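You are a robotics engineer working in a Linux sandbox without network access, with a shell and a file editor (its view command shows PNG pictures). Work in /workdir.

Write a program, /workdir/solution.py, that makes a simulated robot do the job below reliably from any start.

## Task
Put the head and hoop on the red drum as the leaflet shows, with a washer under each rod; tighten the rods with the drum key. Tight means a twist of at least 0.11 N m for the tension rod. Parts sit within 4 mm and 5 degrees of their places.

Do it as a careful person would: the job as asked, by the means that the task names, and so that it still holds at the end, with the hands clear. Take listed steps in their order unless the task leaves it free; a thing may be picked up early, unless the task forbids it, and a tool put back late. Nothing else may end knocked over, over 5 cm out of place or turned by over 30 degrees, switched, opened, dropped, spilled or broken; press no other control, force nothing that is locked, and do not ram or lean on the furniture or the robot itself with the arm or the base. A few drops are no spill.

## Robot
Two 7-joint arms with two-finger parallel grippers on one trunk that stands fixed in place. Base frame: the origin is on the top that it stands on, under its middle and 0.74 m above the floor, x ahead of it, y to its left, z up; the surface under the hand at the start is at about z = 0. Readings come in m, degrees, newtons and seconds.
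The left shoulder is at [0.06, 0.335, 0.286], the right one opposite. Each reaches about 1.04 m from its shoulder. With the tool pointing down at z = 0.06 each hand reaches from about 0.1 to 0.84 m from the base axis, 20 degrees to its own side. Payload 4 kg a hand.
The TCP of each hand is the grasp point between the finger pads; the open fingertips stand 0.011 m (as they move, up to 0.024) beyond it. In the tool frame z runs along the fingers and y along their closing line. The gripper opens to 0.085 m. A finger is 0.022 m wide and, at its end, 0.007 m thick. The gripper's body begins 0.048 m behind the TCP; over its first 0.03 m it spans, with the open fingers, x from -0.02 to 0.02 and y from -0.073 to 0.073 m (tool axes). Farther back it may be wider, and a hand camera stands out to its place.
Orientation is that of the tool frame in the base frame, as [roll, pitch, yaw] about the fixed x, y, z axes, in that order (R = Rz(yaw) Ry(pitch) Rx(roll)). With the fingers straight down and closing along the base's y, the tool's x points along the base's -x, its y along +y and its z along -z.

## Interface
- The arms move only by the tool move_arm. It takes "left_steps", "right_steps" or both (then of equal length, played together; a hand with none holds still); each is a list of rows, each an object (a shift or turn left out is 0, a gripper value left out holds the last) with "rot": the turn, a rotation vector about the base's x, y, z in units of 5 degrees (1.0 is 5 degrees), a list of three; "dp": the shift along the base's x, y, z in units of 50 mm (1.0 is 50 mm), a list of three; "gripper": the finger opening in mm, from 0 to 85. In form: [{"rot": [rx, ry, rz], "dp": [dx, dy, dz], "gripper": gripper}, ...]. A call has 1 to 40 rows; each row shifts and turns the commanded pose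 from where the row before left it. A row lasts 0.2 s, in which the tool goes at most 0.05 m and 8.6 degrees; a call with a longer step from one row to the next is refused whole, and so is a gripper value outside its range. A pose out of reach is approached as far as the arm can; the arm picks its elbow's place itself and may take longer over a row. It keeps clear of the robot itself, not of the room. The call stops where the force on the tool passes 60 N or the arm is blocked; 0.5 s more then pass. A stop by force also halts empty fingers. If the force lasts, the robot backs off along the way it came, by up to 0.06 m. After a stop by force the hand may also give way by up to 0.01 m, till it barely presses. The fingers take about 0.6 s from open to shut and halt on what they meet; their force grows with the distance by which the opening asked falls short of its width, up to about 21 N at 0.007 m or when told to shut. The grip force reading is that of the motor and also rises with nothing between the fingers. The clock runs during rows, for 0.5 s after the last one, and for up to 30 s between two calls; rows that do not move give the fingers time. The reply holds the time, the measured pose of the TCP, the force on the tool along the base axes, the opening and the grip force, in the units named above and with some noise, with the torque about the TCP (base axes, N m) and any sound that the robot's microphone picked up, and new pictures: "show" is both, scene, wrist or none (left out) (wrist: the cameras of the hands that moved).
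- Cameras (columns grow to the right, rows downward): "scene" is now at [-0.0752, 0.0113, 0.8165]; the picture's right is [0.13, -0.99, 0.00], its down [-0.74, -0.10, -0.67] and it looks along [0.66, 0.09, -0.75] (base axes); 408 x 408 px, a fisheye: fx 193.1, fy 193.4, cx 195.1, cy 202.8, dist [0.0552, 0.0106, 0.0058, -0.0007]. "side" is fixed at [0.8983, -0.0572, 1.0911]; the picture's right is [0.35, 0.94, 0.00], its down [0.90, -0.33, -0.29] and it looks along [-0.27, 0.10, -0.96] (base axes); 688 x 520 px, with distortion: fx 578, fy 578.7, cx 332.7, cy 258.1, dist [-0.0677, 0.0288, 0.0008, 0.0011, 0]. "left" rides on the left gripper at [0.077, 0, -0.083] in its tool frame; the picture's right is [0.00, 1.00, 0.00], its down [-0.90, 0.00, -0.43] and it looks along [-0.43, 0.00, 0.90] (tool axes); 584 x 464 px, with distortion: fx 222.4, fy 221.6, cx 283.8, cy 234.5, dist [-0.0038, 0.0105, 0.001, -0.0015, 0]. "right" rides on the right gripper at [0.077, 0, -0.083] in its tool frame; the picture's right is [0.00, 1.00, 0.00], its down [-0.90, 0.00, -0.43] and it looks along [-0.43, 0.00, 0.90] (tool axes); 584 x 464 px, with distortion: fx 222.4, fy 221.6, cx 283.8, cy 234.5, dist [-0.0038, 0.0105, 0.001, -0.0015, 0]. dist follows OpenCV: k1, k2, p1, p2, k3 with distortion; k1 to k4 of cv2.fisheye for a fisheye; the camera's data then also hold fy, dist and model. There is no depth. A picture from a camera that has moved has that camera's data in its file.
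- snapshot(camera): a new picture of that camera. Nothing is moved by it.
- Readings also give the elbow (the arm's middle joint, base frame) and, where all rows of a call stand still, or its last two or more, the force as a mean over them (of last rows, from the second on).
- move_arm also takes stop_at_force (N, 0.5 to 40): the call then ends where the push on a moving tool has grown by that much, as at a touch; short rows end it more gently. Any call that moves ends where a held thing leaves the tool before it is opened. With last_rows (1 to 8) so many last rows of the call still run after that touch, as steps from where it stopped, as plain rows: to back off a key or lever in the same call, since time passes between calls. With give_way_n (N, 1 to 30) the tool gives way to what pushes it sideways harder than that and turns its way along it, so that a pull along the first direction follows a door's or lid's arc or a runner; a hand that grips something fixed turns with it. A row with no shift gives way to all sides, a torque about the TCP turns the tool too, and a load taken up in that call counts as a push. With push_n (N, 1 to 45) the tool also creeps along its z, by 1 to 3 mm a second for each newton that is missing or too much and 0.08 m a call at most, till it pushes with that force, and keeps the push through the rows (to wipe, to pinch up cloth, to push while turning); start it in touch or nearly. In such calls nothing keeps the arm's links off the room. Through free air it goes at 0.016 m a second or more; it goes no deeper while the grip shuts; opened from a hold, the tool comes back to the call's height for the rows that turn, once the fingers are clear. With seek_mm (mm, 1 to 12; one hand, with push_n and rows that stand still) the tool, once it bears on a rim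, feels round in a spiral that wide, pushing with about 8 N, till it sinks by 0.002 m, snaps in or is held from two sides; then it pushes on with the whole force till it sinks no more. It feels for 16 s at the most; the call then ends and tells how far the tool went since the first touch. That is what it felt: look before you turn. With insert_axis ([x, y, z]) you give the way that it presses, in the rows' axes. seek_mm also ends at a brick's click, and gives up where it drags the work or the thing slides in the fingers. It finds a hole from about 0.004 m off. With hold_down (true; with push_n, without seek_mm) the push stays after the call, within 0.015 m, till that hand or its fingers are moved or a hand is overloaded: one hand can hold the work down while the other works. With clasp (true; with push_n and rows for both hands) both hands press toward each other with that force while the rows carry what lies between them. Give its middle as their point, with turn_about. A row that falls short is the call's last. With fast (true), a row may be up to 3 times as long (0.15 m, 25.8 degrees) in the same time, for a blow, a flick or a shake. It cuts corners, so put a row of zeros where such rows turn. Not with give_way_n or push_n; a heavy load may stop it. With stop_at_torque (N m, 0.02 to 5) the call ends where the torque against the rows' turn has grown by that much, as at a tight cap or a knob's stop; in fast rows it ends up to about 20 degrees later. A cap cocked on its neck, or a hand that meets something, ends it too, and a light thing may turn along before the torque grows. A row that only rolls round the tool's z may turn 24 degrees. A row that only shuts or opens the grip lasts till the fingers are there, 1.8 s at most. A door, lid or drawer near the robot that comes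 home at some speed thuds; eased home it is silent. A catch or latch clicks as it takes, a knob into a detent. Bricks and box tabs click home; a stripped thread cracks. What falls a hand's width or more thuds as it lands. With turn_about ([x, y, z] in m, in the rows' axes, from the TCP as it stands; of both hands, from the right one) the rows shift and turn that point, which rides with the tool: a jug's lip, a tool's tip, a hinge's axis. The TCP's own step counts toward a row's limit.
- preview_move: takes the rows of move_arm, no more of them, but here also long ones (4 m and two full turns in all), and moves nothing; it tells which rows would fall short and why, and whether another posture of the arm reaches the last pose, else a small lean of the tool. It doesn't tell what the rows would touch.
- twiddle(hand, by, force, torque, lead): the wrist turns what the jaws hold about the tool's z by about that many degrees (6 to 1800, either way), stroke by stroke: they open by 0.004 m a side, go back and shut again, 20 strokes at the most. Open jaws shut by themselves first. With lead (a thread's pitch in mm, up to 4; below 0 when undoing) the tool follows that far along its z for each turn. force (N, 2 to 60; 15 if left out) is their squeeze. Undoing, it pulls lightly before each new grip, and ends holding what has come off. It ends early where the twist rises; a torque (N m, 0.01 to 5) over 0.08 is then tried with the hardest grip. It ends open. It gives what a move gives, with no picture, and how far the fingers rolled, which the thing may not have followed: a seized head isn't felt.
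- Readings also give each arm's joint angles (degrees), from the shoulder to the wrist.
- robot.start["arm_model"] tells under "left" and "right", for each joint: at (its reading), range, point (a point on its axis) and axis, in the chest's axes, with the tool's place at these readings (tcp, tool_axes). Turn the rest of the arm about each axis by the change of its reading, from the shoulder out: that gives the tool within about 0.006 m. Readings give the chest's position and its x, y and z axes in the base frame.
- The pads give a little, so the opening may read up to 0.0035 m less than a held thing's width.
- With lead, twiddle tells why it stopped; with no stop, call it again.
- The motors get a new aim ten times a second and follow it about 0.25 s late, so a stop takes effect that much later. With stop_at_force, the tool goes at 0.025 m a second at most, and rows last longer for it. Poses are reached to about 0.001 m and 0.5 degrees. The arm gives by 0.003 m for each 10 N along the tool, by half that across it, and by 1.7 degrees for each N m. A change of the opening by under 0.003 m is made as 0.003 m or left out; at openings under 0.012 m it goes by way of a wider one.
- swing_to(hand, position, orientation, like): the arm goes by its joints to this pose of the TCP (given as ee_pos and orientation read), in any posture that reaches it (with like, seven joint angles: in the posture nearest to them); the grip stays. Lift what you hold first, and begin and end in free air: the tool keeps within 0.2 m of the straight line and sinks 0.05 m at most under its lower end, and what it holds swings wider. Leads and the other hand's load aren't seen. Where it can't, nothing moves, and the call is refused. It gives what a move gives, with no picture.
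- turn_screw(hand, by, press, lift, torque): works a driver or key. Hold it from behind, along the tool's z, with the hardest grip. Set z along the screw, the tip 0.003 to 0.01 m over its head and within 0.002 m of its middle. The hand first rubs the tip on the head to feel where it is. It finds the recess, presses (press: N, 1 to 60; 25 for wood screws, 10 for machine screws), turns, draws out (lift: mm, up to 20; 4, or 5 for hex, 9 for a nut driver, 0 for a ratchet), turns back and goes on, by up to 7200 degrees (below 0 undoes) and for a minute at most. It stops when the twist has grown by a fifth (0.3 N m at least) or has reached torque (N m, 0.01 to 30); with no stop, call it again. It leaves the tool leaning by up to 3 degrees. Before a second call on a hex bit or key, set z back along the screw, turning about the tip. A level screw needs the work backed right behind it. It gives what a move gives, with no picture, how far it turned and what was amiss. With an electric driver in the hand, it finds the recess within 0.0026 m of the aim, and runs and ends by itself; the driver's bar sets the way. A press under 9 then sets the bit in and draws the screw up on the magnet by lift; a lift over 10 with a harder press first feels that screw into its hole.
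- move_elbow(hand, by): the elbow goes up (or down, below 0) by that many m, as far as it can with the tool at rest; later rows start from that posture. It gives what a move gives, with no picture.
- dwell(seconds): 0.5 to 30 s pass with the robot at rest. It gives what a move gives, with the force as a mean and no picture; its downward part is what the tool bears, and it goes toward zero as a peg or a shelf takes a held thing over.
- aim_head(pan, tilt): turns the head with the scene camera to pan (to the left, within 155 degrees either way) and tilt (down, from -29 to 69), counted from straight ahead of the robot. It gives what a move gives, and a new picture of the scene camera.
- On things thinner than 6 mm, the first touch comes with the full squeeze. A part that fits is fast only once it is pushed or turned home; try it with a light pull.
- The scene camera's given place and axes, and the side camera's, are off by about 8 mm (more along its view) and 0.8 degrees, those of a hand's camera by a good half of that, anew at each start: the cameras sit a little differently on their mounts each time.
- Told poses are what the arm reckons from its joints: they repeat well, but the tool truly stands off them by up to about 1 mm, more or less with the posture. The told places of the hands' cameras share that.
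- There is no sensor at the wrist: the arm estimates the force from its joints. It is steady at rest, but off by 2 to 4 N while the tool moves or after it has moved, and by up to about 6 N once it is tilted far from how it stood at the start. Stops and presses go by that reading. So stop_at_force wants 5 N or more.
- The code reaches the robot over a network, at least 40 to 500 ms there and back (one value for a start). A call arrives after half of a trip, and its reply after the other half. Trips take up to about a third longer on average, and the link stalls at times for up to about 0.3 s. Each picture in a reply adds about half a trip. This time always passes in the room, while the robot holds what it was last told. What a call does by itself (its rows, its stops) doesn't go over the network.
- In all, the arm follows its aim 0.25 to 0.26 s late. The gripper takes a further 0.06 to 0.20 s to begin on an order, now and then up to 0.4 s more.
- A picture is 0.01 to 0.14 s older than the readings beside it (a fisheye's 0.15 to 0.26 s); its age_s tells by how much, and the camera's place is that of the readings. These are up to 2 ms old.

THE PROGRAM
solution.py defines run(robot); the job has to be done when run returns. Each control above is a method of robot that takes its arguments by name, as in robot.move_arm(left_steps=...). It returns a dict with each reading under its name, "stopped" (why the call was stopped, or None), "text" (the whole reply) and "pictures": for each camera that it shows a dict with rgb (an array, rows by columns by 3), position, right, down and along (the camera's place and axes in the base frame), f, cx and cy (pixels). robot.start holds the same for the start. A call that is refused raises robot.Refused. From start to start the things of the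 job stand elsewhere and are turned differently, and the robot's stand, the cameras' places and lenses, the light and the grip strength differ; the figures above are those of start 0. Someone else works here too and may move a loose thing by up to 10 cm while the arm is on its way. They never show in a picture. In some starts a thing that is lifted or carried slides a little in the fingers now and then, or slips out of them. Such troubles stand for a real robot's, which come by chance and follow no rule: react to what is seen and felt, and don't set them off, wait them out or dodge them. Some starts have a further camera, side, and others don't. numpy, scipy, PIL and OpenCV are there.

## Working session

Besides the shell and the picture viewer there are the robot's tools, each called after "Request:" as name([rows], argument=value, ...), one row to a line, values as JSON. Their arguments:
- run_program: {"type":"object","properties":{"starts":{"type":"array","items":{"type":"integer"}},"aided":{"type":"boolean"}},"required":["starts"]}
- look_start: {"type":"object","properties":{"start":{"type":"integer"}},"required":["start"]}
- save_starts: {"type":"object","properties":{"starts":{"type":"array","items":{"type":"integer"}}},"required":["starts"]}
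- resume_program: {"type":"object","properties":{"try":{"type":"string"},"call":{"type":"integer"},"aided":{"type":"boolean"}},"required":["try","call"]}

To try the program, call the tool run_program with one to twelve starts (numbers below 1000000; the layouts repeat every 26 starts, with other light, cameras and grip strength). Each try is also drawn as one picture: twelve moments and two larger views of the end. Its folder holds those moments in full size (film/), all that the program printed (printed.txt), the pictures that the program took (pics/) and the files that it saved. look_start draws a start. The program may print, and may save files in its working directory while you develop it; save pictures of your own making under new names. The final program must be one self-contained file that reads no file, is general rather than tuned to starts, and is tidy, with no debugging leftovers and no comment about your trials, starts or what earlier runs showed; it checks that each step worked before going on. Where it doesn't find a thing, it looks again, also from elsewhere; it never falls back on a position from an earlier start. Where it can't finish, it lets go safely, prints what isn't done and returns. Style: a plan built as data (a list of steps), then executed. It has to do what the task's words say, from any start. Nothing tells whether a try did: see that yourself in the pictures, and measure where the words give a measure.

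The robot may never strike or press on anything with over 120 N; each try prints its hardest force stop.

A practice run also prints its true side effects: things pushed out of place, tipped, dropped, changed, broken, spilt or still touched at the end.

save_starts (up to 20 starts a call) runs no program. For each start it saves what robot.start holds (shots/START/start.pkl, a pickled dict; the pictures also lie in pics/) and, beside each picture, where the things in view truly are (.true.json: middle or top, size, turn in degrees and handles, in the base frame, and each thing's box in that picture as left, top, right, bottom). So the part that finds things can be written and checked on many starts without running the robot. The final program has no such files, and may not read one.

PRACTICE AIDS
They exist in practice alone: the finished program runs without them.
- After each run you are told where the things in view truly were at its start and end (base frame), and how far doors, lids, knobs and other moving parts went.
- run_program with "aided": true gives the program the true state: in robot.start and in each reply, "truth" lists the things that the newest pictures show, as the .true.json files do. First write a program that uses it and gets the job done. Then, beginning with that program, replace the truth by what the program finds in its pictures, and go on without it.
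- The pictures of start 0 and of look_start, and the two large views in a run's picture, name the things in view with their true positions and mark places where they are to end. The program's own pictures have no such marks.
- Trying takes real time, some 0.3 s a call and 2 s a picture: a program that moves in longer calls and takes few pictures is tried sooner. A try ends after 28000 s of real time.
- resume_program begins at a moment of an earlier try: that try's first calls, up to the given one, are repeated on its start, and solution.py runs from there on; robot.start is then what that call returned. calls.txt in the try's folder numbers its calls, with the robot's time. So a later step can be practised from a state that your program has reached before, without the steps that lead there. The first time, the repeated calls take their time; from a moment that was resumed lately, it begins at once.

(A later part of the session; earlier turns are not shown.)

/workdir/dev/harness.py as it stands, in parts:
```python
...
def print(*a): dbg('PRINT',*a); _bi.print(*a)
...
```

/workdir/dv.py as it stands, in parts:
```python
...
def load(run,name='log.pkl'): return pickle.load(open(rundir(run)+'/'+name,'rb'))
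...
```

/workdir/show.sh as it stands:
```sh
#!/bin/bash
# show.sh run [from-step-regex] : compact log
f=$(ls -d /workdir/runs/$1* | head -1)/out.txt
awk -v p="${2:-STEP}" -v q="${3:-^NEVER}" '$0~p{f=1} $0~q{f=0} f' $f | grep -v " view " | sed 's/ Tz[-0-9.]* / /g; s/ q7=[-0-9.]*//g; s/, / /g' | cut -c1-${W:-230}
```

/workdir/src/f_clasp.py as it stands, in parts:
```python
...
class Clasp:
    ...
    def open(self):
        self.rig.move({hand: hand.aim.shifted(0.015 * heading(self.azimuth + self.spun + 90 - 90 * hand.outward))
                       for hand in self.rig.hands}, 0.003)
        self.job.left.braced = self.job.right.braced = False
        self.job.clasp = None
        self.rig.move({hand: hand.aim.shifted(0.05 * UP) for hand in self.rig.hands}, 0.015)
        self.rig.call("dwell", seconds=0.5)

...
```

Request:
run_program(starts=[8,9,10,11,12,13,14,15,16,17], aided=true)

```text
start 8: the program ran to its end; ended at 158 s after 81 calls; force stops 0; side effects: none; picture: runs/034_start8/film.png
truly, at the start (base frame, m): drum shell middle [0.509, 0.024, 0.05], turned -14.0 degrees; drum head middle [0.56, -0.295, 0.069], turned 90.0 degrees; drum hoop middle [0.569, 0.328, 0.015], turned -83.0 degrees; sleeved washer middle [0.694, -0.17, 0.033], turned 90.0 degrees; sleeved washer middle [0.694, -0.132, 0.033], turned 90.0 degrees; sleeved washer middle [0.694, -0.094, 0.033], turned 91.0 degrees; sleeved washer middle [0.694, -0.056, 0.033], turned 90.0 degrees; tension rod middle [0.694, -0.018, 0.03], turned 90.0 degrees; tension rod middle [0.694, 0.02, 0.03], turned 90.0 degrees; tension rod middle [0.694, 0.058, 0.03], turned 90.0 degrees; tension rod middle [0.694, 0.096, 0.03], turned 90.0 degrees; leaflet middle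 [0.241, -0.016, 0.133], turned 97.0 degrees; drum key middle [0.694, 0.145, 0.05], turned -180.0 degrees
truly, at the end (base frame, m): drum shell middle [0.509, 0.024, 0.05], turned -14.0 degrees; drum head middle [0.508, 0.025, 0.093], turned 90.0 degrees; drum hoop middle [0.569, 0.328, 0.015], turned -83.0 degrees; sleeved washer middle [0.694, -0.17, 0.033], turned 90.0 degrees; sleeved washer middle [0.694, -0.132, 0.033], turned 90.0 degrees; sleeved washer middle [0.694, -0.094, 0.033], turned 91.0 degrees; sleeved washer middle [0.694, -0.056, 0.033], turned 90.0 degrees; tension rod middle [0.694, -0.018, 0.03], turned 90.0 degrees; tension rod middle [0.694, 0.02, 0.03], turned 90.0 degrees; tension rod middle [0.694, 0.058, 0.03], turned 90.0 degrees; tension rod middle [0.694, 0.096, 0.03], turned 90.0 degrees; yellow patch lead middle [0.415, 0.532, 0.004]; drum key middle [0.694, 0.145, 0.05], turned -180.0 degrees; microphone barrel middle [0.34, -0.63, 0.052], turned -90.0 degrees; yellow patch plug middle [0.276, 0.508, 0.008], turned -90.0 degrees; green patch lead middle [0.415, 0.625, 0.004]
put the hoop on the head: the hoop's ears were not found
put the hoop on the head: the robot refused a move (85.3 is not a number from 0 to 85)
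put the hoop on the head: the robot refused a move (85.3 is not a number from 0 to 85)
put the hoop on the head: the robot refused a move (85.3 is not a number from 0 to 85)

start 9: the program ran to its end; ended at 161 s after 86 calls; force stops 0; side effects: none; picture: runs/034_start9/film.png
truly, at the start (base frame, m): drum shell middle [0.505, -0.049, 0.05], turned -173.0 degrees; drum head middle [0.56, -0.295, 0.069], turned 90.0 degrees; drum hoop middle [0.522, 0.266, 0.015], turned -86.0 degrees; sleeved washer middle [0.694, -0.17, 0.033], turned 90.0 degrees; sleeved washer middle [0.694, -0.132, 0.033], turned 90.0 degrees; sleeved washer middle [0.694, -0.094, 0.033], turned 90.0 degrees; sleeved washer middle [0.694, -0.056, 0.033], turned 90.0 degrees; tension rod middle [0.694, -0.018, 0.03], turned 90.0 degrees; tension rod middle [0.694, 0.02, 0.03], turned 90.0 degrees; tension rod middle [0.694, 0.058, 0.03], turned 90.0 degrees; tension rod middle [0.694, 0.096, 0.03], turned 90.0 degrees; drum key middle [0.694, 0.145, 0.05], turned -180.0 degrees; leaflet middle [0.195, 0.001, 0.133], turned 84.0 degrees; yellow patch lead middle [0.415, 0.532, 0.004]; yellow patch plug middle [0.276, 0.508, 0.008], turned -90.0 degrees
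truly, at the end (base frame, m): drum shell middle [0.505, -0.049, 0.05], turned -173.0 degrees; drum head middle [0.506, -0.049, 0.099], turned 75.0 degrees; drum hoop middle [0.522, 0.266, 0.015], turned -86.0 degrees; sleeved washer middle [0.694, -0.17, 0.033], turned 90.0 degrees; sleeved washer middle [0.694, -0.132, 0.033], turned 90.0 degrees; sleeved washer middle [0.694, -0.094, 0.033], turned 90.0 degrees; sleeved washer middle [0.694, -0.056, 0.033], turned 90.0 degrees; tension rod middle [0.694, -0.018, 0.03], turned 90.0 degrees; tension rod middle [0.694, 0.02, 0.03], turned 90.0 degrees; tension rod middle [0.694, 0.058, 0.03], turned 90.0 degrees; tension rod middle [0.694, 0.096, 0.03], turned 90.0 degrees; drum key middle [0.694, 0.145, 0.05], turned -180.0 degrees; leaflet middle [0.195, 0.001, 0.133], turned 84.0 degrees
put the head on the shell: the head does not sit on the shell
put the head on the shell: the head is no longer where it was
put the head on the shell: the head is no longer where it was
put the head on the shell: the head is no longer where it was

start 10: the program ran to its end; ended at 279 s after 155 calls; force stops 0; side effects: none; picture: runs/034_start10/film.png
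truly, at the start (base frame, m): drum shell middle [0.506, -0.01, 0.05], turned -132.0 degrees; drum head middle [0.56, -0.295, 0.069], turned 90.0 degrees; drum hoop middle [0.554, 0.332, 0.015], turned -139.0 degrees; sleeved washer middle [0.695, -0.17, 0.033], turned 92.0 degrees; sleeved washer middle [0.694, -0.132, 0.033], turned 90.0 degrees; sleeved washer middle [0.694, -0.094, 0.033], turned 90.0 degrees; sleeved washer middle [0.694, -0.056, 0.033], turned 90.0 degrees; tension rod middle [0.694, -0.018, 0.03], turned 90.0 degrees; tension rod middle [0.694, 0.02, 0.03], turned 90.0 degrees; tension rod middle [0.694, 0.058, 0.03], turned 90.0 degrees; tension rod middle [0.694, 0.096, 0.03], turned 90.0 degrees; leaflet middle [0.215, 0.039, 0.133], turned 82.0 degrees; drum key middle [0.694, 0.145, 0.05], turned -180.0 degrees; yellow patch plug middle [0.276, 0.508, 0.008], turned -90.0 degrees; yellow patch lead middle [0.415, 0.532, 0.004]; yellow patch plug middle [0.276, 0.556, 0.008], turned -90.0 degrees
truly, at the end (base frame, m): drum shell middle [0.506, -0.01, 0.05], turned -132.0 degrees; drum head middle [0.506, -0.008, 0.096], turned 90.0 degrees; drum hoop middle [0.554, 0.332, 0.015], turned -139.0 degrees; sleeved washer middle [0.695, -0.17, 0.033], turned 92.0 degrees; sleeved washer middle [0.694, -0.132, 0.033], turned 90.0 degrees; sleeved washer middle [0.694, -0.094, 0.033], turned 90.0 degrees; sleeved washer middle [0.694, -0.056, 0.033], turned 90.0 degrees; tension rod middle [0.694, -0.018, 0.03], turned 90.0 degrees; tension rod middle [0.694, 0.02, 0.03], turned 90.0 degrees; tension rod middle [0.694, 0.058, 0.03], turned 90.0 degrees; tension rod middle [0.694, 0.096, 0.03], turned 90.0 degrees; drum key middle [0.694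, 0.145, 0.05], turned -180.0 degrees; leaflet middle [0.215, 0.039, 0.133], turned 82.0 degrees; microphone barrel middle [0.34, -0.63, 0.052], turned -90.0 degrees; microphone body middle [0.37, -0.73, 0.024], turned -90.0 degrees
measure the left camera: the ring on the head was not seen
measure the left camera: the drum's lugs were not found
measure the left camera: the ring on the head was not seen
measure the left camera: the ring on the head was not seen

start 11: the program ran to its end; ended at 487 s after 274 calls; force stops 0; side effects: none; picture: runs/034_start11/film.png
truly, at the start (base frame, m): drum shell middle [0.506, -0.027, 0.05], turned -25.0 degrees; drum head middle [0.56, -0.295, 0.069], turned 90.0 degrees; drum hoop middle [0.5, 0.294, 0.015], turned 18.0 degrees; sleeved washer middle [0.694, -0.17, 0.033], turned 90.0 degrees; sleeved washer middle [0.694, -0.132, 0.033], turned 90.0 degrees; sleeved washer middle [0.694, -0.094, 0.033], turned 90.0 degrees; sleeved washer middle [0.694, -0.056, 0.033], turned 90.0 degrees; tension rod middle [0.694, -0.018, 0.03], turned 90.0 degrees; tension rod middle [0.694, 0.02, 0.03], turned 90.0 degrees; tension rod middle [0.694, 0.058, 0.03], turned 90.0 degrees; tension rod middle [0.694, 0.096, 0.03], turned 90.0 degrees; leaflet middle [0.205, -0.015, 0.133], turned 98.0 degrees; drum key middle [0.694, 0.145, 0.05], turned -180.0 degrees; yellow patch plug middle [0.276, 0.508, 0.008], turned -90.0 degrees; yellow patch lead middle [0.415, 0.532, 0.004]
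truly, at the end (base frame, m): drum shell middle [0.504, -0.025, 0.05], turned -25.0 degrees; drum head middle [0.504, -0.025, 0.093], turned 90.0 degrees; drum hoop middle [0.504, -0.025, 0.098], turned -25.0 degrees; sleeved washer middle [0.619, 0.016, 0.097], turned 101.0 degrees; sleeved washer middle [0.463, 0.09, 0.097], turned -172.0 degrees; sleeved washer middle [0.39, -0.067, 0.097], turned -167.0 degrees; sleeved washer middle [0.546, -0.14, 0.097], turned -71.0 degrees; tension rod middle [0.619, 0.016, 0.09], turned 111.0 degrees; tension rod middle [0.463, 0.09, 0.09], turned -164.0 degrees; tension rod middle [0.39, -0.067, 0.09], turned -69.0 degrees; tension rod middle [0.546, -0.14, 0.09], turned 21.0 degrees; drum key middle [0.619, 0.016, 0.132], turned -159.0 degrees; leaflet middle [0.205, -0.015, 0.133], turned 98.0 degrees; yellow patch lead middle [0.415, 0.532, 0.004]; yellow patch plug middle [0.276, 0.508, 0.008], turned -90.0 degrees; yellow patch plug middle [0.276, 0.556, 0.008], turned -90.0 degrees
run rod 1 down: the key is no longer in the fingers
run rod 1 down: the drum's lugs were not found
run rod 1 down: the drum's lugs were not found
run rod 1 down: the drum's lugs were not found

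start 12: the program ran to its end; ended at 998 s after 430 calls; force stops 0; side effects: none; picture: runs/034_start12/film.png
truly, at the start (base frame, m): drum shell middle [0.516, -0.043, 0.05], turned 109.0 degrees; drum head middle [0.56, -0.295, 0.069], turned 90.0 degrees; drum hoop middle [0.525, 0.253, 0.015], turned -172.0 degrees; sleeved washer middle [0.694, -0.17, 0.033], turned 90.0 degrees; sleeved washer middle [0.694, -0.132, 0.033], turned 90.0 degrees; sleeved washer middle [0.694, -0.094, 0.033], turned 90.0 degrees; sleeved washer middle [0.694, -0.056, 0.033], turned 90.0 degrees; tension rod middle [0.694, -0.018, 0.03], turned 90.0 degrees; tension rod middle [0.694, 0.02, 0.03], turned 90.0 degrees; tension rod middle [0.694, 0.058, 0.03], turned 90.0 degrees; tension rod middle [0.694, 0.096, 0.03], turned 90.0 degrees; leaflet middle [0.207, -0.041, 0.133], turned 95.0 degrees
truly, at the end (base frame, m): drum shell middle [0.515, -0.042, 0.05], turned 109.0 degrees; drum head middle [0.514, -0.041, 0.093], turned 91.0 degrees; drum hoop middle [0.514, -0.042, 0.098], turned -160.0 degrees; sleeved washer middle [0.567, 0.068, 0.097], turned 162.0 degrees; sleeved washer middle [0.405, 0.011, 0.097], turned -112.0 degrees; sleeved washer middle [0.462, -0.152, 0.097], turned 4.0 degrees; sleeved washer middle [0.625, -0.094, 0.097], turned -51.0 degrees; tension rod middle [0.567, 0.068, 0.084], turned 161.0 degrees; tension rod middle [0.405, 0.011, 0.084], turned -110.0 degrees; tension rod middle [0.462, -0.152, 0.084], turned -18.0 degrees; tension rod middle [0.625, -0.094, 0.09], turned 64.0 degrees; drum key middle [0.624, -0.094, 0.132], turned -116.0 degrees; leaflet middle [0.207, -0.041, 0.133], turned 95.0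 degrees; yellow patch lead middle [0.415, 0.532, 0.004]; yellow patch plug middle [0.276, 0.508, 0.008], turned -90.0 degrees; yellow patch plug middle [0.276, 0.556, 0.008], turned -90.0 degrees
put the hoop on the head: the hoop is no longer where it was
put the hoop on the head: the hoop is no longer where it was
run rod 4 down: the key is no longer in the fingers
run rod 4 down: the drum's lugs were not found
run rod 4 down: the drum's lugs were not found
run rod 4 down: the drum's lugs were not found

start 13: the program ran to its end; ended at 541 s after 303 calls; force stops 0; side effects: none; picture: runs/034_start13/film.png
truly, at the start (base frame, m): drum shell middle [0.502, -0.019, 0.05], turned 83.0 degrees; drum head middle [0.56, -0.295, 0.069], turned 90.0 degrees; drum hoop middle [0.521, 0.366, 0.015], turned -173.0 degrees; sleeved washer middle [0.694, -0.17, 0.033], turned 90.0 degrees; sleeved washer middle [0.694, -0.132, 0.033], turned 90.0 degrees; sleeved washer middle [0.694, -0.094, 0.033], turned 90.0 degrees; sleeved washer middle [0.694, -0.056, 0.033], turned 90.0 degrees; tension rod middle [0.694, -0.018, 0.03], turned 90.0 degrees; tension rod middle [0.694, 0.02, 0.03], turned 90.0 degrees; tension rod middle [0.694, 0.058, 0.03], turned 90.0 degrees; tension rod middle [0.694, 0.096, 0.03], turned 90.0 degrees; leaflet middle [0.227, -0.021, 0.133], turned 81.0 degrees; drum key middle [0.694, 0.145, 0.05], turned -180.0 degrees; yellow patch lead middle [0.415, 0.532, 0.004]; yellow patch plug middle [0.276, 0.508, 0.008], turned -90.0 degrees
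truly, at the end (base frame, m): drum shell middle [0.5, -0.014, 0.05], turned 82.0 degrees; drum head middle [0.5, -0.014, 0.093], turned 90.0 degrees; drum hoop middle [0.5, -0.014, 0.098], turned 172.0 degrees; sleeved washer middle [0.597, 0.06, 0.097], turned 128.0 degrees; sleeved washer middle [0.426, 0.083, 0.097], turned -144.0 degrees; sleeved washer middle [0.403, -0.088, 0.097], turned -143.0 degrees; sleeved washer middle [0.574, -0.111, 0.097], turned -53.0 degrees; tension rod middle [0.597, 0.06, 0.09], turned 127.0 degrees; tension rod middle [0.426, 0.083, 0.09], turned -143.0 degrees; tension rod middle [0.403, -0.088, 0.09], turned -53.0 degrees; tension rod middle [0.574, -0.111, 0.09], turned 37.0 degrees; drum key middle [0.597, 0.06, 0.132], turned -143.0 degrees; leaflet middle [0.227, -0.021, 0.133], turned 81.0 degrees; yellow patch lead middle [0.415, 0.532, 0.004]; yellow patch plug middle [0.276, 0.508, 0.008], turned -90.0 degrees; green patch lead middle [0.415, 0.625, 0.004]
put the head on the shell: the head does not sit on the shell
run rod 1 down: the key is no longer in the fingers
run rod 1 down: the drum's lugs were not found
run rod 1 down: the drum's lugs were not found
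run rod 1 down: the drum's lugs were not found

start 14: the program ran to its end; ended at 166 s after 88 calls; force stops 0; side effects: none; picture: runs/034_start14/film.png
truly, at the start (base frame, m): drum shell middle [0.502, 0.027, 0.05], turned 63.0 degrees; drum head middle [0.56, -0.295, 0.069], turned 90.0 degrees; drum hoop middle [0.559, 0.332, 0.015], turned 176.0 degrees; sleeved washer middle [0.694, -0.17, 0.033], turned 90.0 degrees; sleeved washer middle [0.694, -0.132, 0.033], turned 90.0 degrees; sleeved washer middle [0.694, -0.094, 0.033], turned 90.0 degrees; sleeved washer middle [0.694, -0.056, 0.033], turned 90.0 degrees; tension rod middle [0.694, -0.018, 0.03], turned 90.0 degrees; tension rod middle [0.694, 0.02, 0.03], turned 90.0 degrees; tension rod middle [0.694, 0.058, 0.03], turned 90.0 degrees; tension rod middle [0.694, 0.096, 0.03], turned 90.0 degrees; leaflet middle [0.227, -0.042, 0.133], turned 92.0 degrees; drum key middle [0.694, 0.145, 0.05], turned -180.0 degrees
truly, at the end (base frame, m): drum shell middle [0.502, 0.027, 0.05], turned 63.0 degrees; drum head middle [0.56, -0.295, 0.069], turned 90.0 degrees; drum hoop middle [0.559, 0.332, 0.015], turned 176.0 degrees; sleeved washer middle [0.694, -0.17, 0.033], turned 90.0 degrees; sleeved washer middle [0.694, -0.132, 0.033], turned 90.0 degrees; sleeved washer middle [0.694, -0.094, 0.033], turned 90.0 degrees; sleeved washer middle [0.694, -0.056, 0.033], turned 90.0 degrees; tension rod middle [0.694, -0.018, 0.03], turned 90.0 degrees; tension rod middle [0.694, 0.02, 0.03], turned 90.0 degrees; tension rod middle [0.694, 0.058, 0.03], turned 90.0 degrees; tension rod middle [0.694, 0.096, 0.03], turned 90.0 degrees; drum key middle [0.694,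 0.145, 0.05], turned -180.0 degrees; microphone barrel middle [0.34, -0.63, 0.052], turned -90.0 degrees; leaflet middle [0.227, -0.042, 0.133], turned 92.0 degrees; microphone body middle [0.37, -0.73, 0.024], turned -90.0 degrees; shock washer middle [0.26, -0.74, 0.007], turned -90.0 degrees
put the head on the shell: the robot refused a move (row 1 steps farther than a row can; nothing moved)
put the head on the shell: the robot refused a move (row 1 steps farther than a row can; nothing moved)
put the head on the shell: the robot refused a move (row 1 steps farther than a row can; nothing moved)
put the head on the shell: the robot refused a move (row 1 steps farther than a row can; nothing moved)

start 15: the program ran to its end; ended at 480 s after 278 calls; force stops 0; side effects: none; picture: runs/034_start15/film.png
truly, at the start (base frame, m): drum shell middle [0.518, 0.046, 0.05], turned 63.0 degrees; drum head middle [0.56, -0.295, 0.069], turned 90.0 degrees; drum hoop middle [0.618, 0.333, 0.015], turned -15.0 degrees; sleeved washer middle [0.694, -0.17, 0.033], turned 90.0 degrees; sleeved washer middle [0.694, -0.132, 0.033], turned 90.0 degrees; sleeved washer middle [0.694, -0.094, 0.033], turned 90.0 degrees; sleeved washer middle [0.694, -0.056, 0.033], turned 90.0 degrees; tension rod middle [0.694, -0.018, 0.03], turned 90.0 degrees; tension rod middle [0.694, 0.058, 0.03], turned 90.0 degrees; tension rod middle [0.694, 0.096, 0.03], turned 90.0 degrees; leaflet middle [0.244, -0.056, 0.133], turned 82.0 degrees; drum key middle [0.694, 0.145, 0.05], turned -180.0 degrees; yellow patch plug middle [0.276, 0.508, 0.008], turned -90.0 degrees; yellow patch lead middle [0.415, 0.532, 0.004]
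truly, at the end (base frame, m): drum shell middle [0.518, 0.045, 0.05], turned 62.0 degrees; drum head middle [0.517, 0.045, 0.093], turned 90.0 degrees; drum hoop middle [0.517, 0.045, 0.098], turned -27.0 degrees; sleeved washer middle [0.634, 0.081, 0.097], turned 106.0 degrees; sleeved washer middle [0.481, 0.162, 0.097], turned -161.0 degrees; sleeved washer middle [0.401, 0.009, 0.097], turned -164.0 degrees; sleeved washer middle [0.554, -0.071, 0.097], turned -72.0 degrees; tension rod middle [0.634, 0.082, 0.09], turned 108.0 degrees; tension rod middle [0.481, 0.162, 0.09], turned -163.0 degrees; tension rod middle [0.401, 0.009, 0.09], turned -72.0 degrees; tension rod middle [0.554, -0.071, 0.09], turned 18.0 degrees; drum key middle [0.634, 0.082, 0.132], turned -162.0 degrees; leaflet middle [0.244, -0.056, 0.133], turned 82.0 degrees; yellow patch lead middle [0.415, 0.532, 0.004]; yellow patch plug middle [0.276, 0.508, 0.008], turned -90.0 degrees; green patch lead middle [0.415, 0.625, 0.004]
run rod 1 down: the key is no longer in the fingers
run rod 1 down: the drum's lugs were not found
run rod 1 down: the drum's lugs were not found
run rod 1 down: the drum's lugs were not found

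start 16: the program ran to its end; ended at 162 s after 88 calls; force stops 0; side effects: none; picture: runs/034_start16/film.png
truly, at the start (base frame, m): drum shell middle [0.522, 0.025, 0.05], turned 104.0 degrees; drum head middle [0.56, -0.295, 0.069], turned 90.0 degrees; drum hoop middle [0.494, 0.31, 0.015], turned -13.0 degrees; sleeved washer middle [0.694, -0.17, 0.033], turned 90.0 degrees; sleeved washer middle [0.694, -0.132, 0.033], turned 90.0 degrees; sleeved washer middle [0.694, -0.094, 0.033], turned 90.0 degrees; sleeved washer middle [0.694, -0.056, 0.033], turned 90.0 degrees; tension rod middle [0.694, -0.018, 0.03], turned 90.0 degrees; tension rod middle [0.694, 0.02, 0.03], turned 90.0 degrees; tension rod middle [0.694, 0.058, 0.03], turned 90.0 degrees; tension rod middle [0.694, 0.096, 0.03], turned 90.0 degrees; leaflet middle [0.216, 0.0, 0.133], turned 83.0 degrees; drum key middle [0.694, 0.145, 0.05], turned -180.0 degrees; yellow patch plug middle [0.276, 0.508, 0.008], turned -90.0 degrees; yellow patch lead middle [0.415, 0.532, 0.004]; yellow patch plug middle [0.276, 0.556, 0.008], turned -90.0 degrees
truly, at the end (base frame, m): drum shell middle [0.522, 0.025, 0.05], turned 104.0 degrees; drum head middle [0.56, -0.295, 0.069], turned 90.0 degrees; drum hoop middle [0.494, 0.31, 0.015], turned -13.0 degrees; sleeved washer middle [0.694, -0.17, 0.033], turned 90.0 degrees; sleeved washer middle [0.694, -0.132, 0.033], turned 90.0 degrees; sleeved washer middle [0.694, -0.094, 0.033], turned 90.0 degrees; sleeved washer middle [0.694, -0.056, 0.033], turned 90.0 degrees; tension rod middle [0.694, -0.018, 0.03], turned 90.0 degrees; tension rod middle [0.694, 0.02, 0.03], turned 90.0 degrees; tension rod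 middle [0.694, 0.058, 0.03], turned 90.0 degrees; tension rod middle [0.694, 0.096, 0.03], turned 90.0 degrees; drum key middle [0.694, 0.145, 0.05], turned -180.0 degrees; microphone barrel middle [0.34, -0.63, 0.052], turned -90.0 degrees; leaflet middle [0.216, 0.0, 0.133], turned 83.0 degrees; microphone body middle [0.37, -0.73, 0.024], turned -90.0 degrees; shock washer middle [0.26, -0.74, 0.007], turned -90.0 degrees
put the head on the shell: the robot refused a move (row 1 steps farther than a row can; nothing moved)
put the head on the shell: the robot refused a move (row 1 steps farther than a row can; nothing moved)
put the head on the shell: the robot refused a move (row 1 steps farther than a row can; nothing moved)
put the head on the shell: the robot refused a move (row 1 steps farther than a row can; nothing moved)

start 17: the program ran to its end; ended at 178 s after 79 calls; force stops 0; side effects: none; picture: runs/034_start17/film.png
truly, at the start (base frame, m): drum shell middle [0.488, -0.042, 0.05], turned 174.0 degrees; drum head middle [0.56, -0.295, 0.069], turned 90.0 degrees; drum hoop middle [0.517, 0.357, 0.015], turned -5.0 degrees; sleeved washer middle [0.694, -0.17, 0.033], turned 90.0 degrees; sleeved washer middle [0.694, -0.132, 0.033], turned 90.0 degrees; sleeved washer middle [0.694, -0.094, 0.033], turned 90.0 degrees; sleeved washer middle [0.694, -0.056, 0.033], turned 90.0 degrees; tension rod middle [0.694, -0.018, 0.03], turned 90.0 degrees; tension rod middle [0.694, 0.02, 0.03], turned 90.0 degrees; tension rod middle [0.694, 0.058, 0.03], turned 90.0 degrees; tension rod middle [0.694, 0.096, 0.03], turned 90.0 degrees; leaflet middle [0.236, -0.01, 0.133], turned 83.0 degrees; drum key middle [0.694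, 0.145, 0.05], turned -180.0 degrees
truly, at the end (base frame, m): drum shell middle [0.488, -0.042, 0.05], turned 174.0 degrees; drum head middle [0.489, -0.042, 0.093], turned 74.0 degrees; drum hoop middle [0.517, 0.357, 0.015], turned -5.0 degrees; sleeved washer middle [0.694, -0.17, 0.033], turned 90.0 degrees; sleeved washer middle [0.694, -0.132, 0.033], turned 90.0 degrees; sleeved washer middle [0.694, -0.094, 0.033], turned 90.0 degrees; sleeved washer middle [0.694, -0.056, 0.033], turned 90.0 degrees; tension rod middle [0.694, -0.018, 0.03], turned 90.0 degrees; tension rod middle [0.694, 0.02, 0.03], turned 90.0 degrees; tension rod middle [0.694, 0.058, 0.03], turned 90.0 degrees; tension rod middle [0.694, 0.096, 0.03], turned 90.0 degrees; yellow patch lead middle [0.415, 0.532, 0.004]; yellow patch plug middle [0.276, 0.508, 0.008], turned -90.0 degrees; green patch lead middle [0.415, 0.625, 0.004]; yellow patch plug middle [0.276, 0.556, 0.008], turned -90.0 degrees; microphone barrel middle [0.34, -0.63, 0.052], turned -90.0 degrees
put the hoop on the head: the hoop's ears were not found
put the hoop on the head: the robot refused a move (85.2 is not a number from 0 to 85)
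put the hoop on the head: the robot refused a move (85.2 is not a number from 0 to 85)
put the hoop on the head: the robot refused a move (85.2 is not a number from 0 to 85)
```

```bash
cd /workdir; echo == 14; W=250 ./show.sh 034_start14 "STEP 3" "RECOVER" | tail -8;  echo == 9; W=250 ./show.sh 034_start9 "choose_clasp" "STEP 4" | grep -v dwell | head -24; echo == 11; W=200 ./show.sh 034_start11 "STEP 15" "RECOVER" | tail -16
```

```text
== 14
   = find_shell [501.7 27.1 0.0]
   = find_turn (18.14 0.6021)
   = choose_clasp (75 0)
  #30 t=61.9 19 r [526.6 -416.9 116.7] [-179.9 -15.0 74.8] F[-1.1 -0.1 1.4] w40.5 
  #31 t=65.6 23 l [548.9 14.1 233.1] [174.1 -8.6 -71.4] F[-0.7 0.1 1.3] w40.0 >> left hand out of reach approached as far as the arm can: row 12 (row 12: joint 1 at its end (1 is at the shou
   = find_ring [560.0 -295.1 77.4]
  #33 t=67.0 40 l [549.7 11.3 229.3] [174.4 -9.2 -72.0] F[-1.5 1.3 3.0] w40.0 r [526.8 -416.9 107.1] [-179.9 -15.0 74.8] F[0.4 1.0 1.9] w40.5 >> left hand out of reach approached as far as the arm can: row 2 (row 2: joint 1 at its end (1 is at the sh
PRINT put the head on the shell: the robot refused a move (row 1 steps farther than a row can; nothing moved)
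== 9
   = choose_clasp (155 -15)
  #30 t=60.9 29 r [676.2 -347.9 115.7] [-180.0 -14.9 155.0] F[0.3 0.4 -0.1] w39.6 
  #31 t=66.3 24 l [446.0 -240.4 117.2] [-179.9 -14.7 -24.9] F[0.1 -1.9 -0.1] w39.6 
   = find_ring [560.0 -295.1 77.5]
  #33 t=68.9 10 l [444.9 -241.1 68.2] [-179.8 -14.7 -24.9] F[-0.6 -2.7 0.0] w39.6 r [675.3 -348.6 68.9] [-180.0 -14.9 155.0] F[0.1 -0.3 -0.3] w39.6 
  #34 t=70.3 4 l [451.6 -245.0 68.0] [-179.7 -14.3 -24.9] F[-5.5 0.9 2.3] w40.0 r [668.3 -347.6 71.1] [180.0 -14.4 154.9] F[7.3 -4.1 -0.1] w39.6 
  #36 t=72.1 1 l [451.0 -245.1 67.8] [-179.7 -14.1 -24.9] F[-9.2 3.5 3.0] w40.0 r [667.2 -347.9 71.6] [180.0 -14.2 154.9] F[9.5 -6.2 0.5] w39.6 
  #38 t=73.9 1 l [451.1 -245.5 67.7] [-179.7 -14.1 -24.9] F[-8.8 2.9 2.7] w40.0 r [667.4 -348.1 72.0] [180.0 -14.2 154.9] F[9.3 -6.2 0.2] w39.6 
  #40 t=75.7 1 l [451.2 -245.6 67.7] [-179.6 -14.1 -24.9] F[-10.0 3.9 3.7] w40.0 r [667.3 -348.2 72.0] [180.0 -14.1 154.9] F[10.6 -6.9 0.7] w40.0 
  #42 t=79.7 12 l [450.5 -245.4 131.9] [-179.8 -14.0 -24.9] F[-9.3 4.9 -1.7] w40.0 r [666.6 -348.1 138.4] [-179.9 -14.1 154.8] F[11.0 -7.8 0.2] w40.0 
  #44 t=86.3 25 l [416.4 27.4 135.3] [-179.8 -14.0 -39.8] F[-6.1 5.6 0.2] w40.0 r [598.2 -128.1 138.7] [-179.9 -14.6 139.7] F[8.2 -7.4 -0.7] w40.0 
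  #46 t=91.5 18 l [418.0 27.2 95.2] [-179.7 -14.4 -39.6] F[-6.3 3.9 2.0] w40.0 r [597.4 -127.2 96.1] [-179.8 -14.6 139.6] F[5.5 -6.0 -0.9] w39.6 
  #47 t=93.1 5 l [409.5 33.1 96.0] [-179.8 -14.9 -40.0] F[0.8 -1.6 -0.3] w39.6 r [605.2 -131.0 95.9] [-179.9 -15.2 140.1] F[-0.9 1.5 -1.0] w39.6 
  #48 t=94.4 4 l [408.9 32.8 146.2] [-179.8 -14.9 -40.0] F[-1.2 -0.7 -0.1] w39.6 r [604.9 -130.9 146.9] [-179.9 -15.2 140.1] F[0.0 -0.2 0.5] w39.6 
   = find_ring None
PRINT put the head on the shell: the head does not sit on the shell
RECOVER
   TRUE shell [0.505 -0.049 0.05] y-173.0 t0; head [0.506 -0.049 0.099] y75.0 t4; hoop [0.522 0.266 0.015] y-86.0 t0;
  #52 t=96.4 1 l [409.0 32.7 145.8] [-179.9 -14.8 -40.0] F[-1.2 -0.7 0.0] w39.6 
  #53 t=97.2 1 r [604.9 -131.0 146.5] [-179.8 -15.2 140.1] F[-0.1 -0.2 0.5] w39.6 
  #54 t=99.1 7 l [409.2 32.8 210.3] [-179.8 -14.9 -40.0] F[-0.3 -1.8 -0.2] w39.6 r [604.2 -130.6 209.8] [-179.9 -15.2 140.1] F[0.6 0.7 -0.3] w39.6 
  #55 t=102.1 12 l [450.8 420.4 280.5] [179.8 -0.3 0.1] F[0.1 -2.2 0.2] w39.6 
  #56 t=107.3 23 r [427.9 -231.7 331.9] [179.8 -25.3 20.1] F[0.7 0.3 0.1] w39.6 
   = find_ring [508.1 -46.3 101.6]
== 11
STEP 15 run rod 1 down real 384 robot 432.5
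  #236 t=436.2 14 l [553.6 -9.6 186.9] [-179.9 0.2 20.5] F[1.5 0.4 1.0] w6.9 
  #238 t=437.4 2 l [619.7 14.6 183.0] [-179.9 0.3 20.5] F[-0.2 0.1 -0.5] w6.9 
  #239 t=438.6 3 l [618.9 14.0 174.3] [-179.9 0.2 20.5] F[1.9 -0.4 1.0] w6.9 
  #240 t=441.0 9 l [618.9 14.2 162.7] [-179.7 0.2 20.5] F[-1.2 4.2 7.5] w6.9 
  #241 t=442.4 1 l [618.7 14.2 162.6] [-179.8 0.2 20.5] F[1.7 -0.1 1.3] w18.0 
  #242 t=443.2 1 l [619.0 14.3 159.0] [-179.8 0.2 20.5] F[1.7 -2.1 1.5] w18.0 
  #243 t=444.2 1 l [619.0 14.2 159.0] [-179.8 0.2 20.5] F[1.8 -2.2 1.6] w11.7 
PRINT run rod 1 down: the key is no longer in the fingers
```

```bash
cd /workdir; for s in 8 17 12; do echo == $s; W=200 ./show.sh 034_start$s "STEP 5" "STEP 6" | grep -v "  #" | head -24; done; for s in 10 13; do echo == $s;  W=250 ./show.sh 034_start$s "choose_clasp" "STEP 4|RECOVER" | grep -v dwell | tail -7; done
```

```text
== 8
STEP 5 put the hoop on the head real 124 robot 140.7
   = find_hoop [567.8 328.4 0.0]
   = refit_hoop Spot([572.0 330.3 -6.1],0.00,[1.67 9.36])
   = find_turn (49.75 0.1807)
PRINT put the hoop on the head: the hoop's ears were not found
RECOVER
   TRUE shell [0.509 0.024 0.05] y-14.0 t0; head [0.508 0.025 0.093] y90.0 t0; hoop [0.569 0.328 0.015] y-83.0 t0;
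PRINT put the hoop on the head: the robot refused a move (85.3 is not a number from 0 to 85)
RECOVER
   TRUE shell [0.509 0.024 0.05] y-14.0 t0; head [0.508 0.025 0.093] y90.0 t0; hoop [0.569 0.328 0.015] y-83.0 t0;
PRINT put the hoop on the head: the robot refused a move (85.3 is not a number from 0 to 85)
RECOVER
   TRUE shell [0.509 0.024 0.05] y-14.0 t0; head [0.508 0.025 0.093] y90.0 t0; hoop [0.569 0.328 0.015] y-83.0 t0;
PRINT put the hoop on the head: the robot refused a move (85.3 is not a number from 0 to 85)
GAVEUP put the hoop on the head
FAIL Traceback (most recent call last):
  File "solution.py" line 1633 in _go
    if not attempt(job,name,f,*a): dbg('GAVEUP',name); _wreck(job); break
                                                       ^^^^^^
NameError: name '_wreck' is not defined

== 17
STEP 5 put the hoop on the head real 130 robot 156.3
   = find_hoop [516.0 358.8 0.0]
   = refit_hoop Spot([515.8 360.9 -7.1],0.00,[-1.79 5.08])
   = find_turn (41.56 0.1425)
PRINT put the hoop on the head: the hoop's ears were not found
RECOVER
   TRUE shell [0.488 -0.042 0.05] y174.0 t0; head [0.489 -0.042 0.093] y74.0 t0; hoop [0.517 0.357 0.015] y-5.0 t0;
PRINT put the hoop on the head: the robot refused a move (85.2 is not a number from 0 to 85)
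RECOVER
   TRUE shell [0.488 -0.042 0.05] y174.0 t0; head [0.489 -0.042 0.093] y74.0 t0; hoop [0.517 0.357 0.015] y-5.0 t0;
PRINT put the hoop on the head: the robot refused a move (85.2 is not a number from 0 to 85)
RECOVER
   TRUE shell [0.488 -0.042 0.05] y174.0 t0; head [0.489 -0.042 0.093] y74.0 t0; hoop [0.517 0.357 0.015] y-5.0 t0;
PRINT put the hoop on the head: the robot refused a move (85.2 is not a number from 0 to 85)
GAVEUP put the hoop on the head
FAIL Traceback (most recent call last):
  File "solution.py" line 1633 in _go
    if not attempt(job,name,f,*a): dbg('GAVEUP',name); _wreck(job); break
                                                       ^^^^^^
NameError: name '_wreck' is not defined

== 12
STEP 5 put the hoop on the head real 119 robot 136.2
   = find_hoop [525.1 252.5 0.0]
   = refit_hoop Spot([525.5 252.0 0.7],0.00,[1.16 0.7])
   = find_turn (52.65 0.468)
   = choose_clasp (30 10.95)
   = refit_hoop None
PRINT put the hoop on the head: the hoop is no longer where it was
RECOVER
   TRUE shell [0.516 -0.043 0.05] y109.0 t0; head [0.517 -0.043 0.093] y90.0 t0; hoop [0.525 0.253 0.015] y-172.0 t0;
   = find_ring [516.8 -42.2 102.0]
   = find_ring [516.8 -42.2 102.0]
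   = find_ring [516.8 -42.2 102.0]
   = find_ring [516.8 -42.2 102.0]
   = find_ring [516.8 -42.2 102.0]
   = find_ring [516.8 -42.2 102.0]
   = find_ring [516.8 -42.2 102.0]
   = find_ring [517.4 -42.2 101.8]
   = find_ring [516.9 -42.2 101.4]
   = find_turn (63.55 0.3453)
   = find_hoop [520.2 257.2 0.0]
   = refit_hoop Spot([522.7 254.9 -7.4],0.00,[-0.68 0.86])
   = find_turn (50.93 0.2344)
   = choose_clasp (25 102.6)
   = refit_hoop None
== 10
  #38 t=79.5 1 l [469.0 -219.3 67.5] [-179.8 -14.3 -40.0] F[-8.1 6.7 2.1] w40.0 r [650.5 -374.4 71.5] [-180.0 -14.3 139.8] F[7.8 -9.3 0.2] w40.0 
  #40 t=83.8 12 l [468.4 -219.0 132.6] [-179.8 -14.1 -40.0] F[-8.7 6.9 -0.6] w40.0 r [649.6 -374.8 137.8] [-180.0 -14.3 139.7] F[6.9 -9.1 -0.8] w40.0 
  #42 t=91.3 28 l [415.1 68.8 136.1] [-179.9 -14.3 -39.9] F[-6.8 6.2 -0.1] w40.0 r [597.2 -86.3 138.9] [180.0 -14.4 139.8] F[6.6 -8.8 -1.5] w40.0 
  #44 t=96.7 18 l [415.9 68.9 93.5] [-179.8 -14.4 -39.8] F[-5.6 5.6 1.6] w40.0 r [597.1 -85.6 96.4] [179.8 -14.5 139.7] F[5.2 -6.6 0.0] w40.0 
  #45 t=98.4 5 l [407.6 74.9 94.6] [-179.9 -15.0 -40.0] F[-1.1 -0.8 -0.7] w39.6 r [604.4 -90.0 94.8] [179.9 -15.0 140.0] F[-0.2 0.0 -2.2] w39.6 
  #46 t=100.0 4 l [407.2 75.1 144.6] [-179.9 -15.0 -40.0] F[-0.7 -0.5 -1.1] w39.6 r [604.0 -90.2 144.7] [179.9 -14.9 140.0] F[-1.4 0.0 -0.7] w39.6 
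   = find_ring [505.5 -8.0 104.0]
== 13
  #267 t=476.2 3 l [596.1 59.0 175.4] [180.0 0.1 37.9] F[0.3 1.4 0.9] w6.7 
  #268 t=478.4 9 l [595.9 58.2 169.4] [180.0 0.1 37.9] F[0.1 0.7 1.7] w6.7 >> stopped in row 8 (left hand): the force on the tool changed by as much as was asked; the commanded pose now li
  #269 t=496.0 3 l [595.8 58.0 163.2] [-180.0 -0.4 37.5] F[2.5 5.4 5.3] w6.7 >> the left tool went since the first touch: [0.0003 -0.0007 -0.0003]
  #270 t=497.3 1 l [595.8 58.3 163.0] [-180.0 -0.4 37.5] F[0.0 1.6 -0.2] w18.0 
  #271 t=498.1 1 l [592.9 54.6 158.8] [-179.8 0.3 38.0] F[-0.2 2.0 0.8] w18.0 
  #272 t=499.3 1 l [593.0 54.4 159.0] [-179.9 0.3 38.0] F[0.5 1.4 1.0] w11.5 
PRINT run rod 1 down: the key is no longer in the fingers
```

```bash
cd /workdir; W=400 ./show.sh 034_start12 "STEP 15" "STEP 16" | head -24 | cut -c1-330; echo; grep -A1 -E "^  #31 " runs/034_start14/out.txt | cut -c1-100; python3 - <<'E'
import pickle,numpy as np
s=pickle.load(open('/workdir/shots/0/start.pkl','rb'))
print(s['arm_model']['left']['range'], s['arm_model']['left']['axis'], s['arm_model']['left']['point'])
E
for s in 8 9 11 12 13 14 15 16 17; do grep -m1 -A3 choose_clasp runs/034_start$s/out.txt | grep -E "choose| l \[" | cut -c1-110 | tr '\n' ' '; echo; done; grep -c "out of reach" runs/03[24]*/out.txt | tr '\n' ' '
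```

```text
STEP 15 run rod 1 down real 473 robot 591.3
  #292 t=595.4 16 l [540.8 4.8 186.8] [-179.9 -0.1 63.5] F[-0.7 0.0 1.0] w6.7 
  #294 t=597.0 2 l [570.9 66.9 183.2] [-179.9 0.0 63.4] F[-0.6 -0.2 0.3] w6.7 
  #295 t=598.3 3 l [571.3 67.5 172.8] [-179.8 -0.1 63.5] F[-0.1 1.1 0.7] w6.7 
  #296 t=599.6 3 l [571.4 66.6 174.3] [-179.9 -0.1 63.5] F[-0.5 1.4 0.3] w6.7 
  #297 t=602.1 9 l [571.7 66.9 162.3] [-179.9 -0.1 63.5] F[-2.2 0.5 8.2] w6.7 
  #298 t=603.6 1 l [571.5 66.9 162.2] [-179.8 -0.1 63.5] F[-0.3 -0.1 1.5] w18.0 
  #299 t=604.5 1 l [570.6 66.9 159.0] [-179.8 -0.1 63.5] F[-0.3 0.5 0.4] w18.0 
  #300 t=605.6 1 l [571.0 67.0 160.7] [-179.9 -0.1 63.5] F[0.9 -0.4 1.8] w6.7 
  #301 t=609.5 9 l [571.0 66.5 160.4] [-179.8 0.2 -116.6] F[0.3 -0.2 2.5] w6.7 
  #302 t=614.0 10 l [570.8 66.8 158.8] [-179.9 -0.1 63.8] F[0.9 0.0 1.0] w56.4 
  #303 t=614.9 1 l [571.7 66.6 160.0] [-179.9 -0.1 63.5] F[-0.2 -0.7 0.5] w56.4 
  #304 t=619.4 10 l [571.2 66.5 160.3] [-179.9 0.0 -116.5] F[-0.2 -0.2 3.8] w6.7 
  #305 t=623.9 10 l [571.3 66.7 159.1] [179.8 -0.3 63.9] F[0.3 -0.2 1.5] w56.4 
  #306 t=629.0 10 l [571.2 66.6 159.6] [-179.9 0.0 -116.5] F[1.9 0.8 5.6] w6.7 
  #307 t=633.5 10 l [571.8 66.8 158.3] [179.9 -0.1 63.8] F[-0.6 -0.3 0.9] w56.4 
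  #308 t=638.2 10 l [571.3 66.6 159.4] [180.0 0.1 -115.9] F[-0.1 -0.3 5.8] w6.7 
  #309 t=643.1 10 l [571.2 67.1 157.8] [179.8 -0.1 64.7] F[-0.4 -0.4 -0.1] w56.4 
  #310 t=647.8 10 l [571.2 66.6 158.3] [-179.9 0.2 -115.7] F[0.2 0.1 5.4] w6.7 
  #311 t=652.6 10 l [570.9 67.0 157.7] [179.8 -0.1 64.8] F[-1.0 0.0 0.2] w55.6 
  #312 t=657.1 10 l [570.8 66.6 157.9] [-179.4 0.0 -115.2] F[4.5 -0.2 4.4] w6.7 
  #313 t=662.2 10 l [570.9 66.4 156.9] [179.9 -0.2 65.0] F[-0.6 -0.1 1.5] w56.4 
  #314 t=666.7 10 l [571.1 67.0 157.8] [-179.6 0.2 -114.6] F[1.8 1.9 6.8] w6.7 
  #315 t=671.6 10 l [571.0 66.4 156.4] [179.7 -0.1 65.7] F[-0.7 0.3 0.1] w56.4 

  #31 t=65.6 23 l [548.9, 14.1, 233.1] [174.1, -8.6, -71.4] F[-0.7, 0.1, 1.3] Tz0.08 w40.0 q7=8.8 >>
  #32 view 14 right
[[-175.0, 175.0], [-126.0, 126.0], [-175.0, 175.0], [2.0, 145.0], [-175.0, 175.0], [-117.0, 117.0], [-175.0, 175.0]] [[0.0, 0.0, -1.0], [-0.0362, 0.9993, 0.0], [0.2119, 0.0077, 0.9773], [0.4431, 0.8905, -0.103], [0.8794, -0.4541, -0.143], [0.4587, 0.8886, -0.0005], [-0.0012, 0.0, -1.0]] [[0.06, 0.33, -0.1283], [0.0598, 0.3354, 0.0], [0.1041, 0.3434, 0.2056], [0.1459, 0.3393, 0.4119], [0.3264, 0.239, 0.3827], [0.4194, 0.1907, 0.3676], [0.4192, 0.1906, 0.2001]]
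   = choose_clasp (75, 0)   #31 t=71.5 23 l [593.2, -171.3, 116.8] [179.7, -15.1, -104.9] F[-0.8, -0.5, 2.0] Tz-0.1 w40.0 q7=64.5  
   = choose_clasp (155, -15)   #31 t=66.3 24 l [446.0, -240.4, 117.2] [-179.9, -14.7, -24.9] F[0.1, -1.9, -0.1] Tz0.11 w39.6 q7=-53.9  
   = choose_clasp (150, 0)   #31 t=68.4 24 l [448.7, -230.2, 116.2] [180.0, -14.8, -30.1] F[-0.4, 0.7, 0.1] Tz-0.04 w39.9 q7=-36.9  
   = choose_clasp (150, 0)   #31 t=72.9 24 l [450.3, -231.8, 116.4] [180.0, -14.9, -29.9] F[0.2, 0.6, 1.4] Tz-0.12 w39.6 q7=-36.2  
   = choose_clasp (145, 0)   #31 t=67.0 24 l [455.2, -221.4, 118.1] [-180.0, -14.9, -35.1] F[-1.0, -1.4, -0.2] Tz0.1 w40.5 q7=-35.3  
   = choose_clasp (75, 0)   #31 t=65.6 23 l [548.9, 14.1, 233.1] [174.1, -8.6, -71.4] F[-0.7, 0.1, 1.3] Tz0.08 w40.0 q7=8.8 >> left hand 
   = choose_clasp (75, 0)   #31 t=64.6 23 l [593.6, -171.4, 117.4] [180.0, -15.0, -105.0] F[0.2, 0.5, -0.6] Tz0.02 w40.4 q7=60.2  
   = choose_clasp (75, 0)   #31 t=64.8 23 l [549.2, 14.3, 232.1] [174.5, -8.6, -71.6] F[0.9, 0.0, -0.6] Tz0.05 w40.0 q7=8.2 >> left hand 
   = choose_clasp (155, -15)   #31 t=81.5 24 l [443.9, -240.0, 116.4] [-179.8, -14.9, -25.3] F[-1.3, 2.1, 1.0] Tz-0.05 w39.6 q7=-46.9  
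runs/032_start1/out.txt:0 runs/032_start3/out.txt:0 runs/032_start4/out.txt:0 runs/032_start5/out.txt:0 runs/032_start6/out.txt:0 runs/032_start7/out.txt:0 runs/034_start10/out.txt:0 runs/034_start11/out.txt:0 runs/034_start12/out.txt:0 runs/034_start13/out.txt:0 runs/034_start14/out.txt:8 runs/034_start15/out.txt:0 runs/034_start16/out.txt:8 runs/034_start17/out.txt:0 runs/034_start8/out.txt:0 runs/034_start9/out.txt:0 
```

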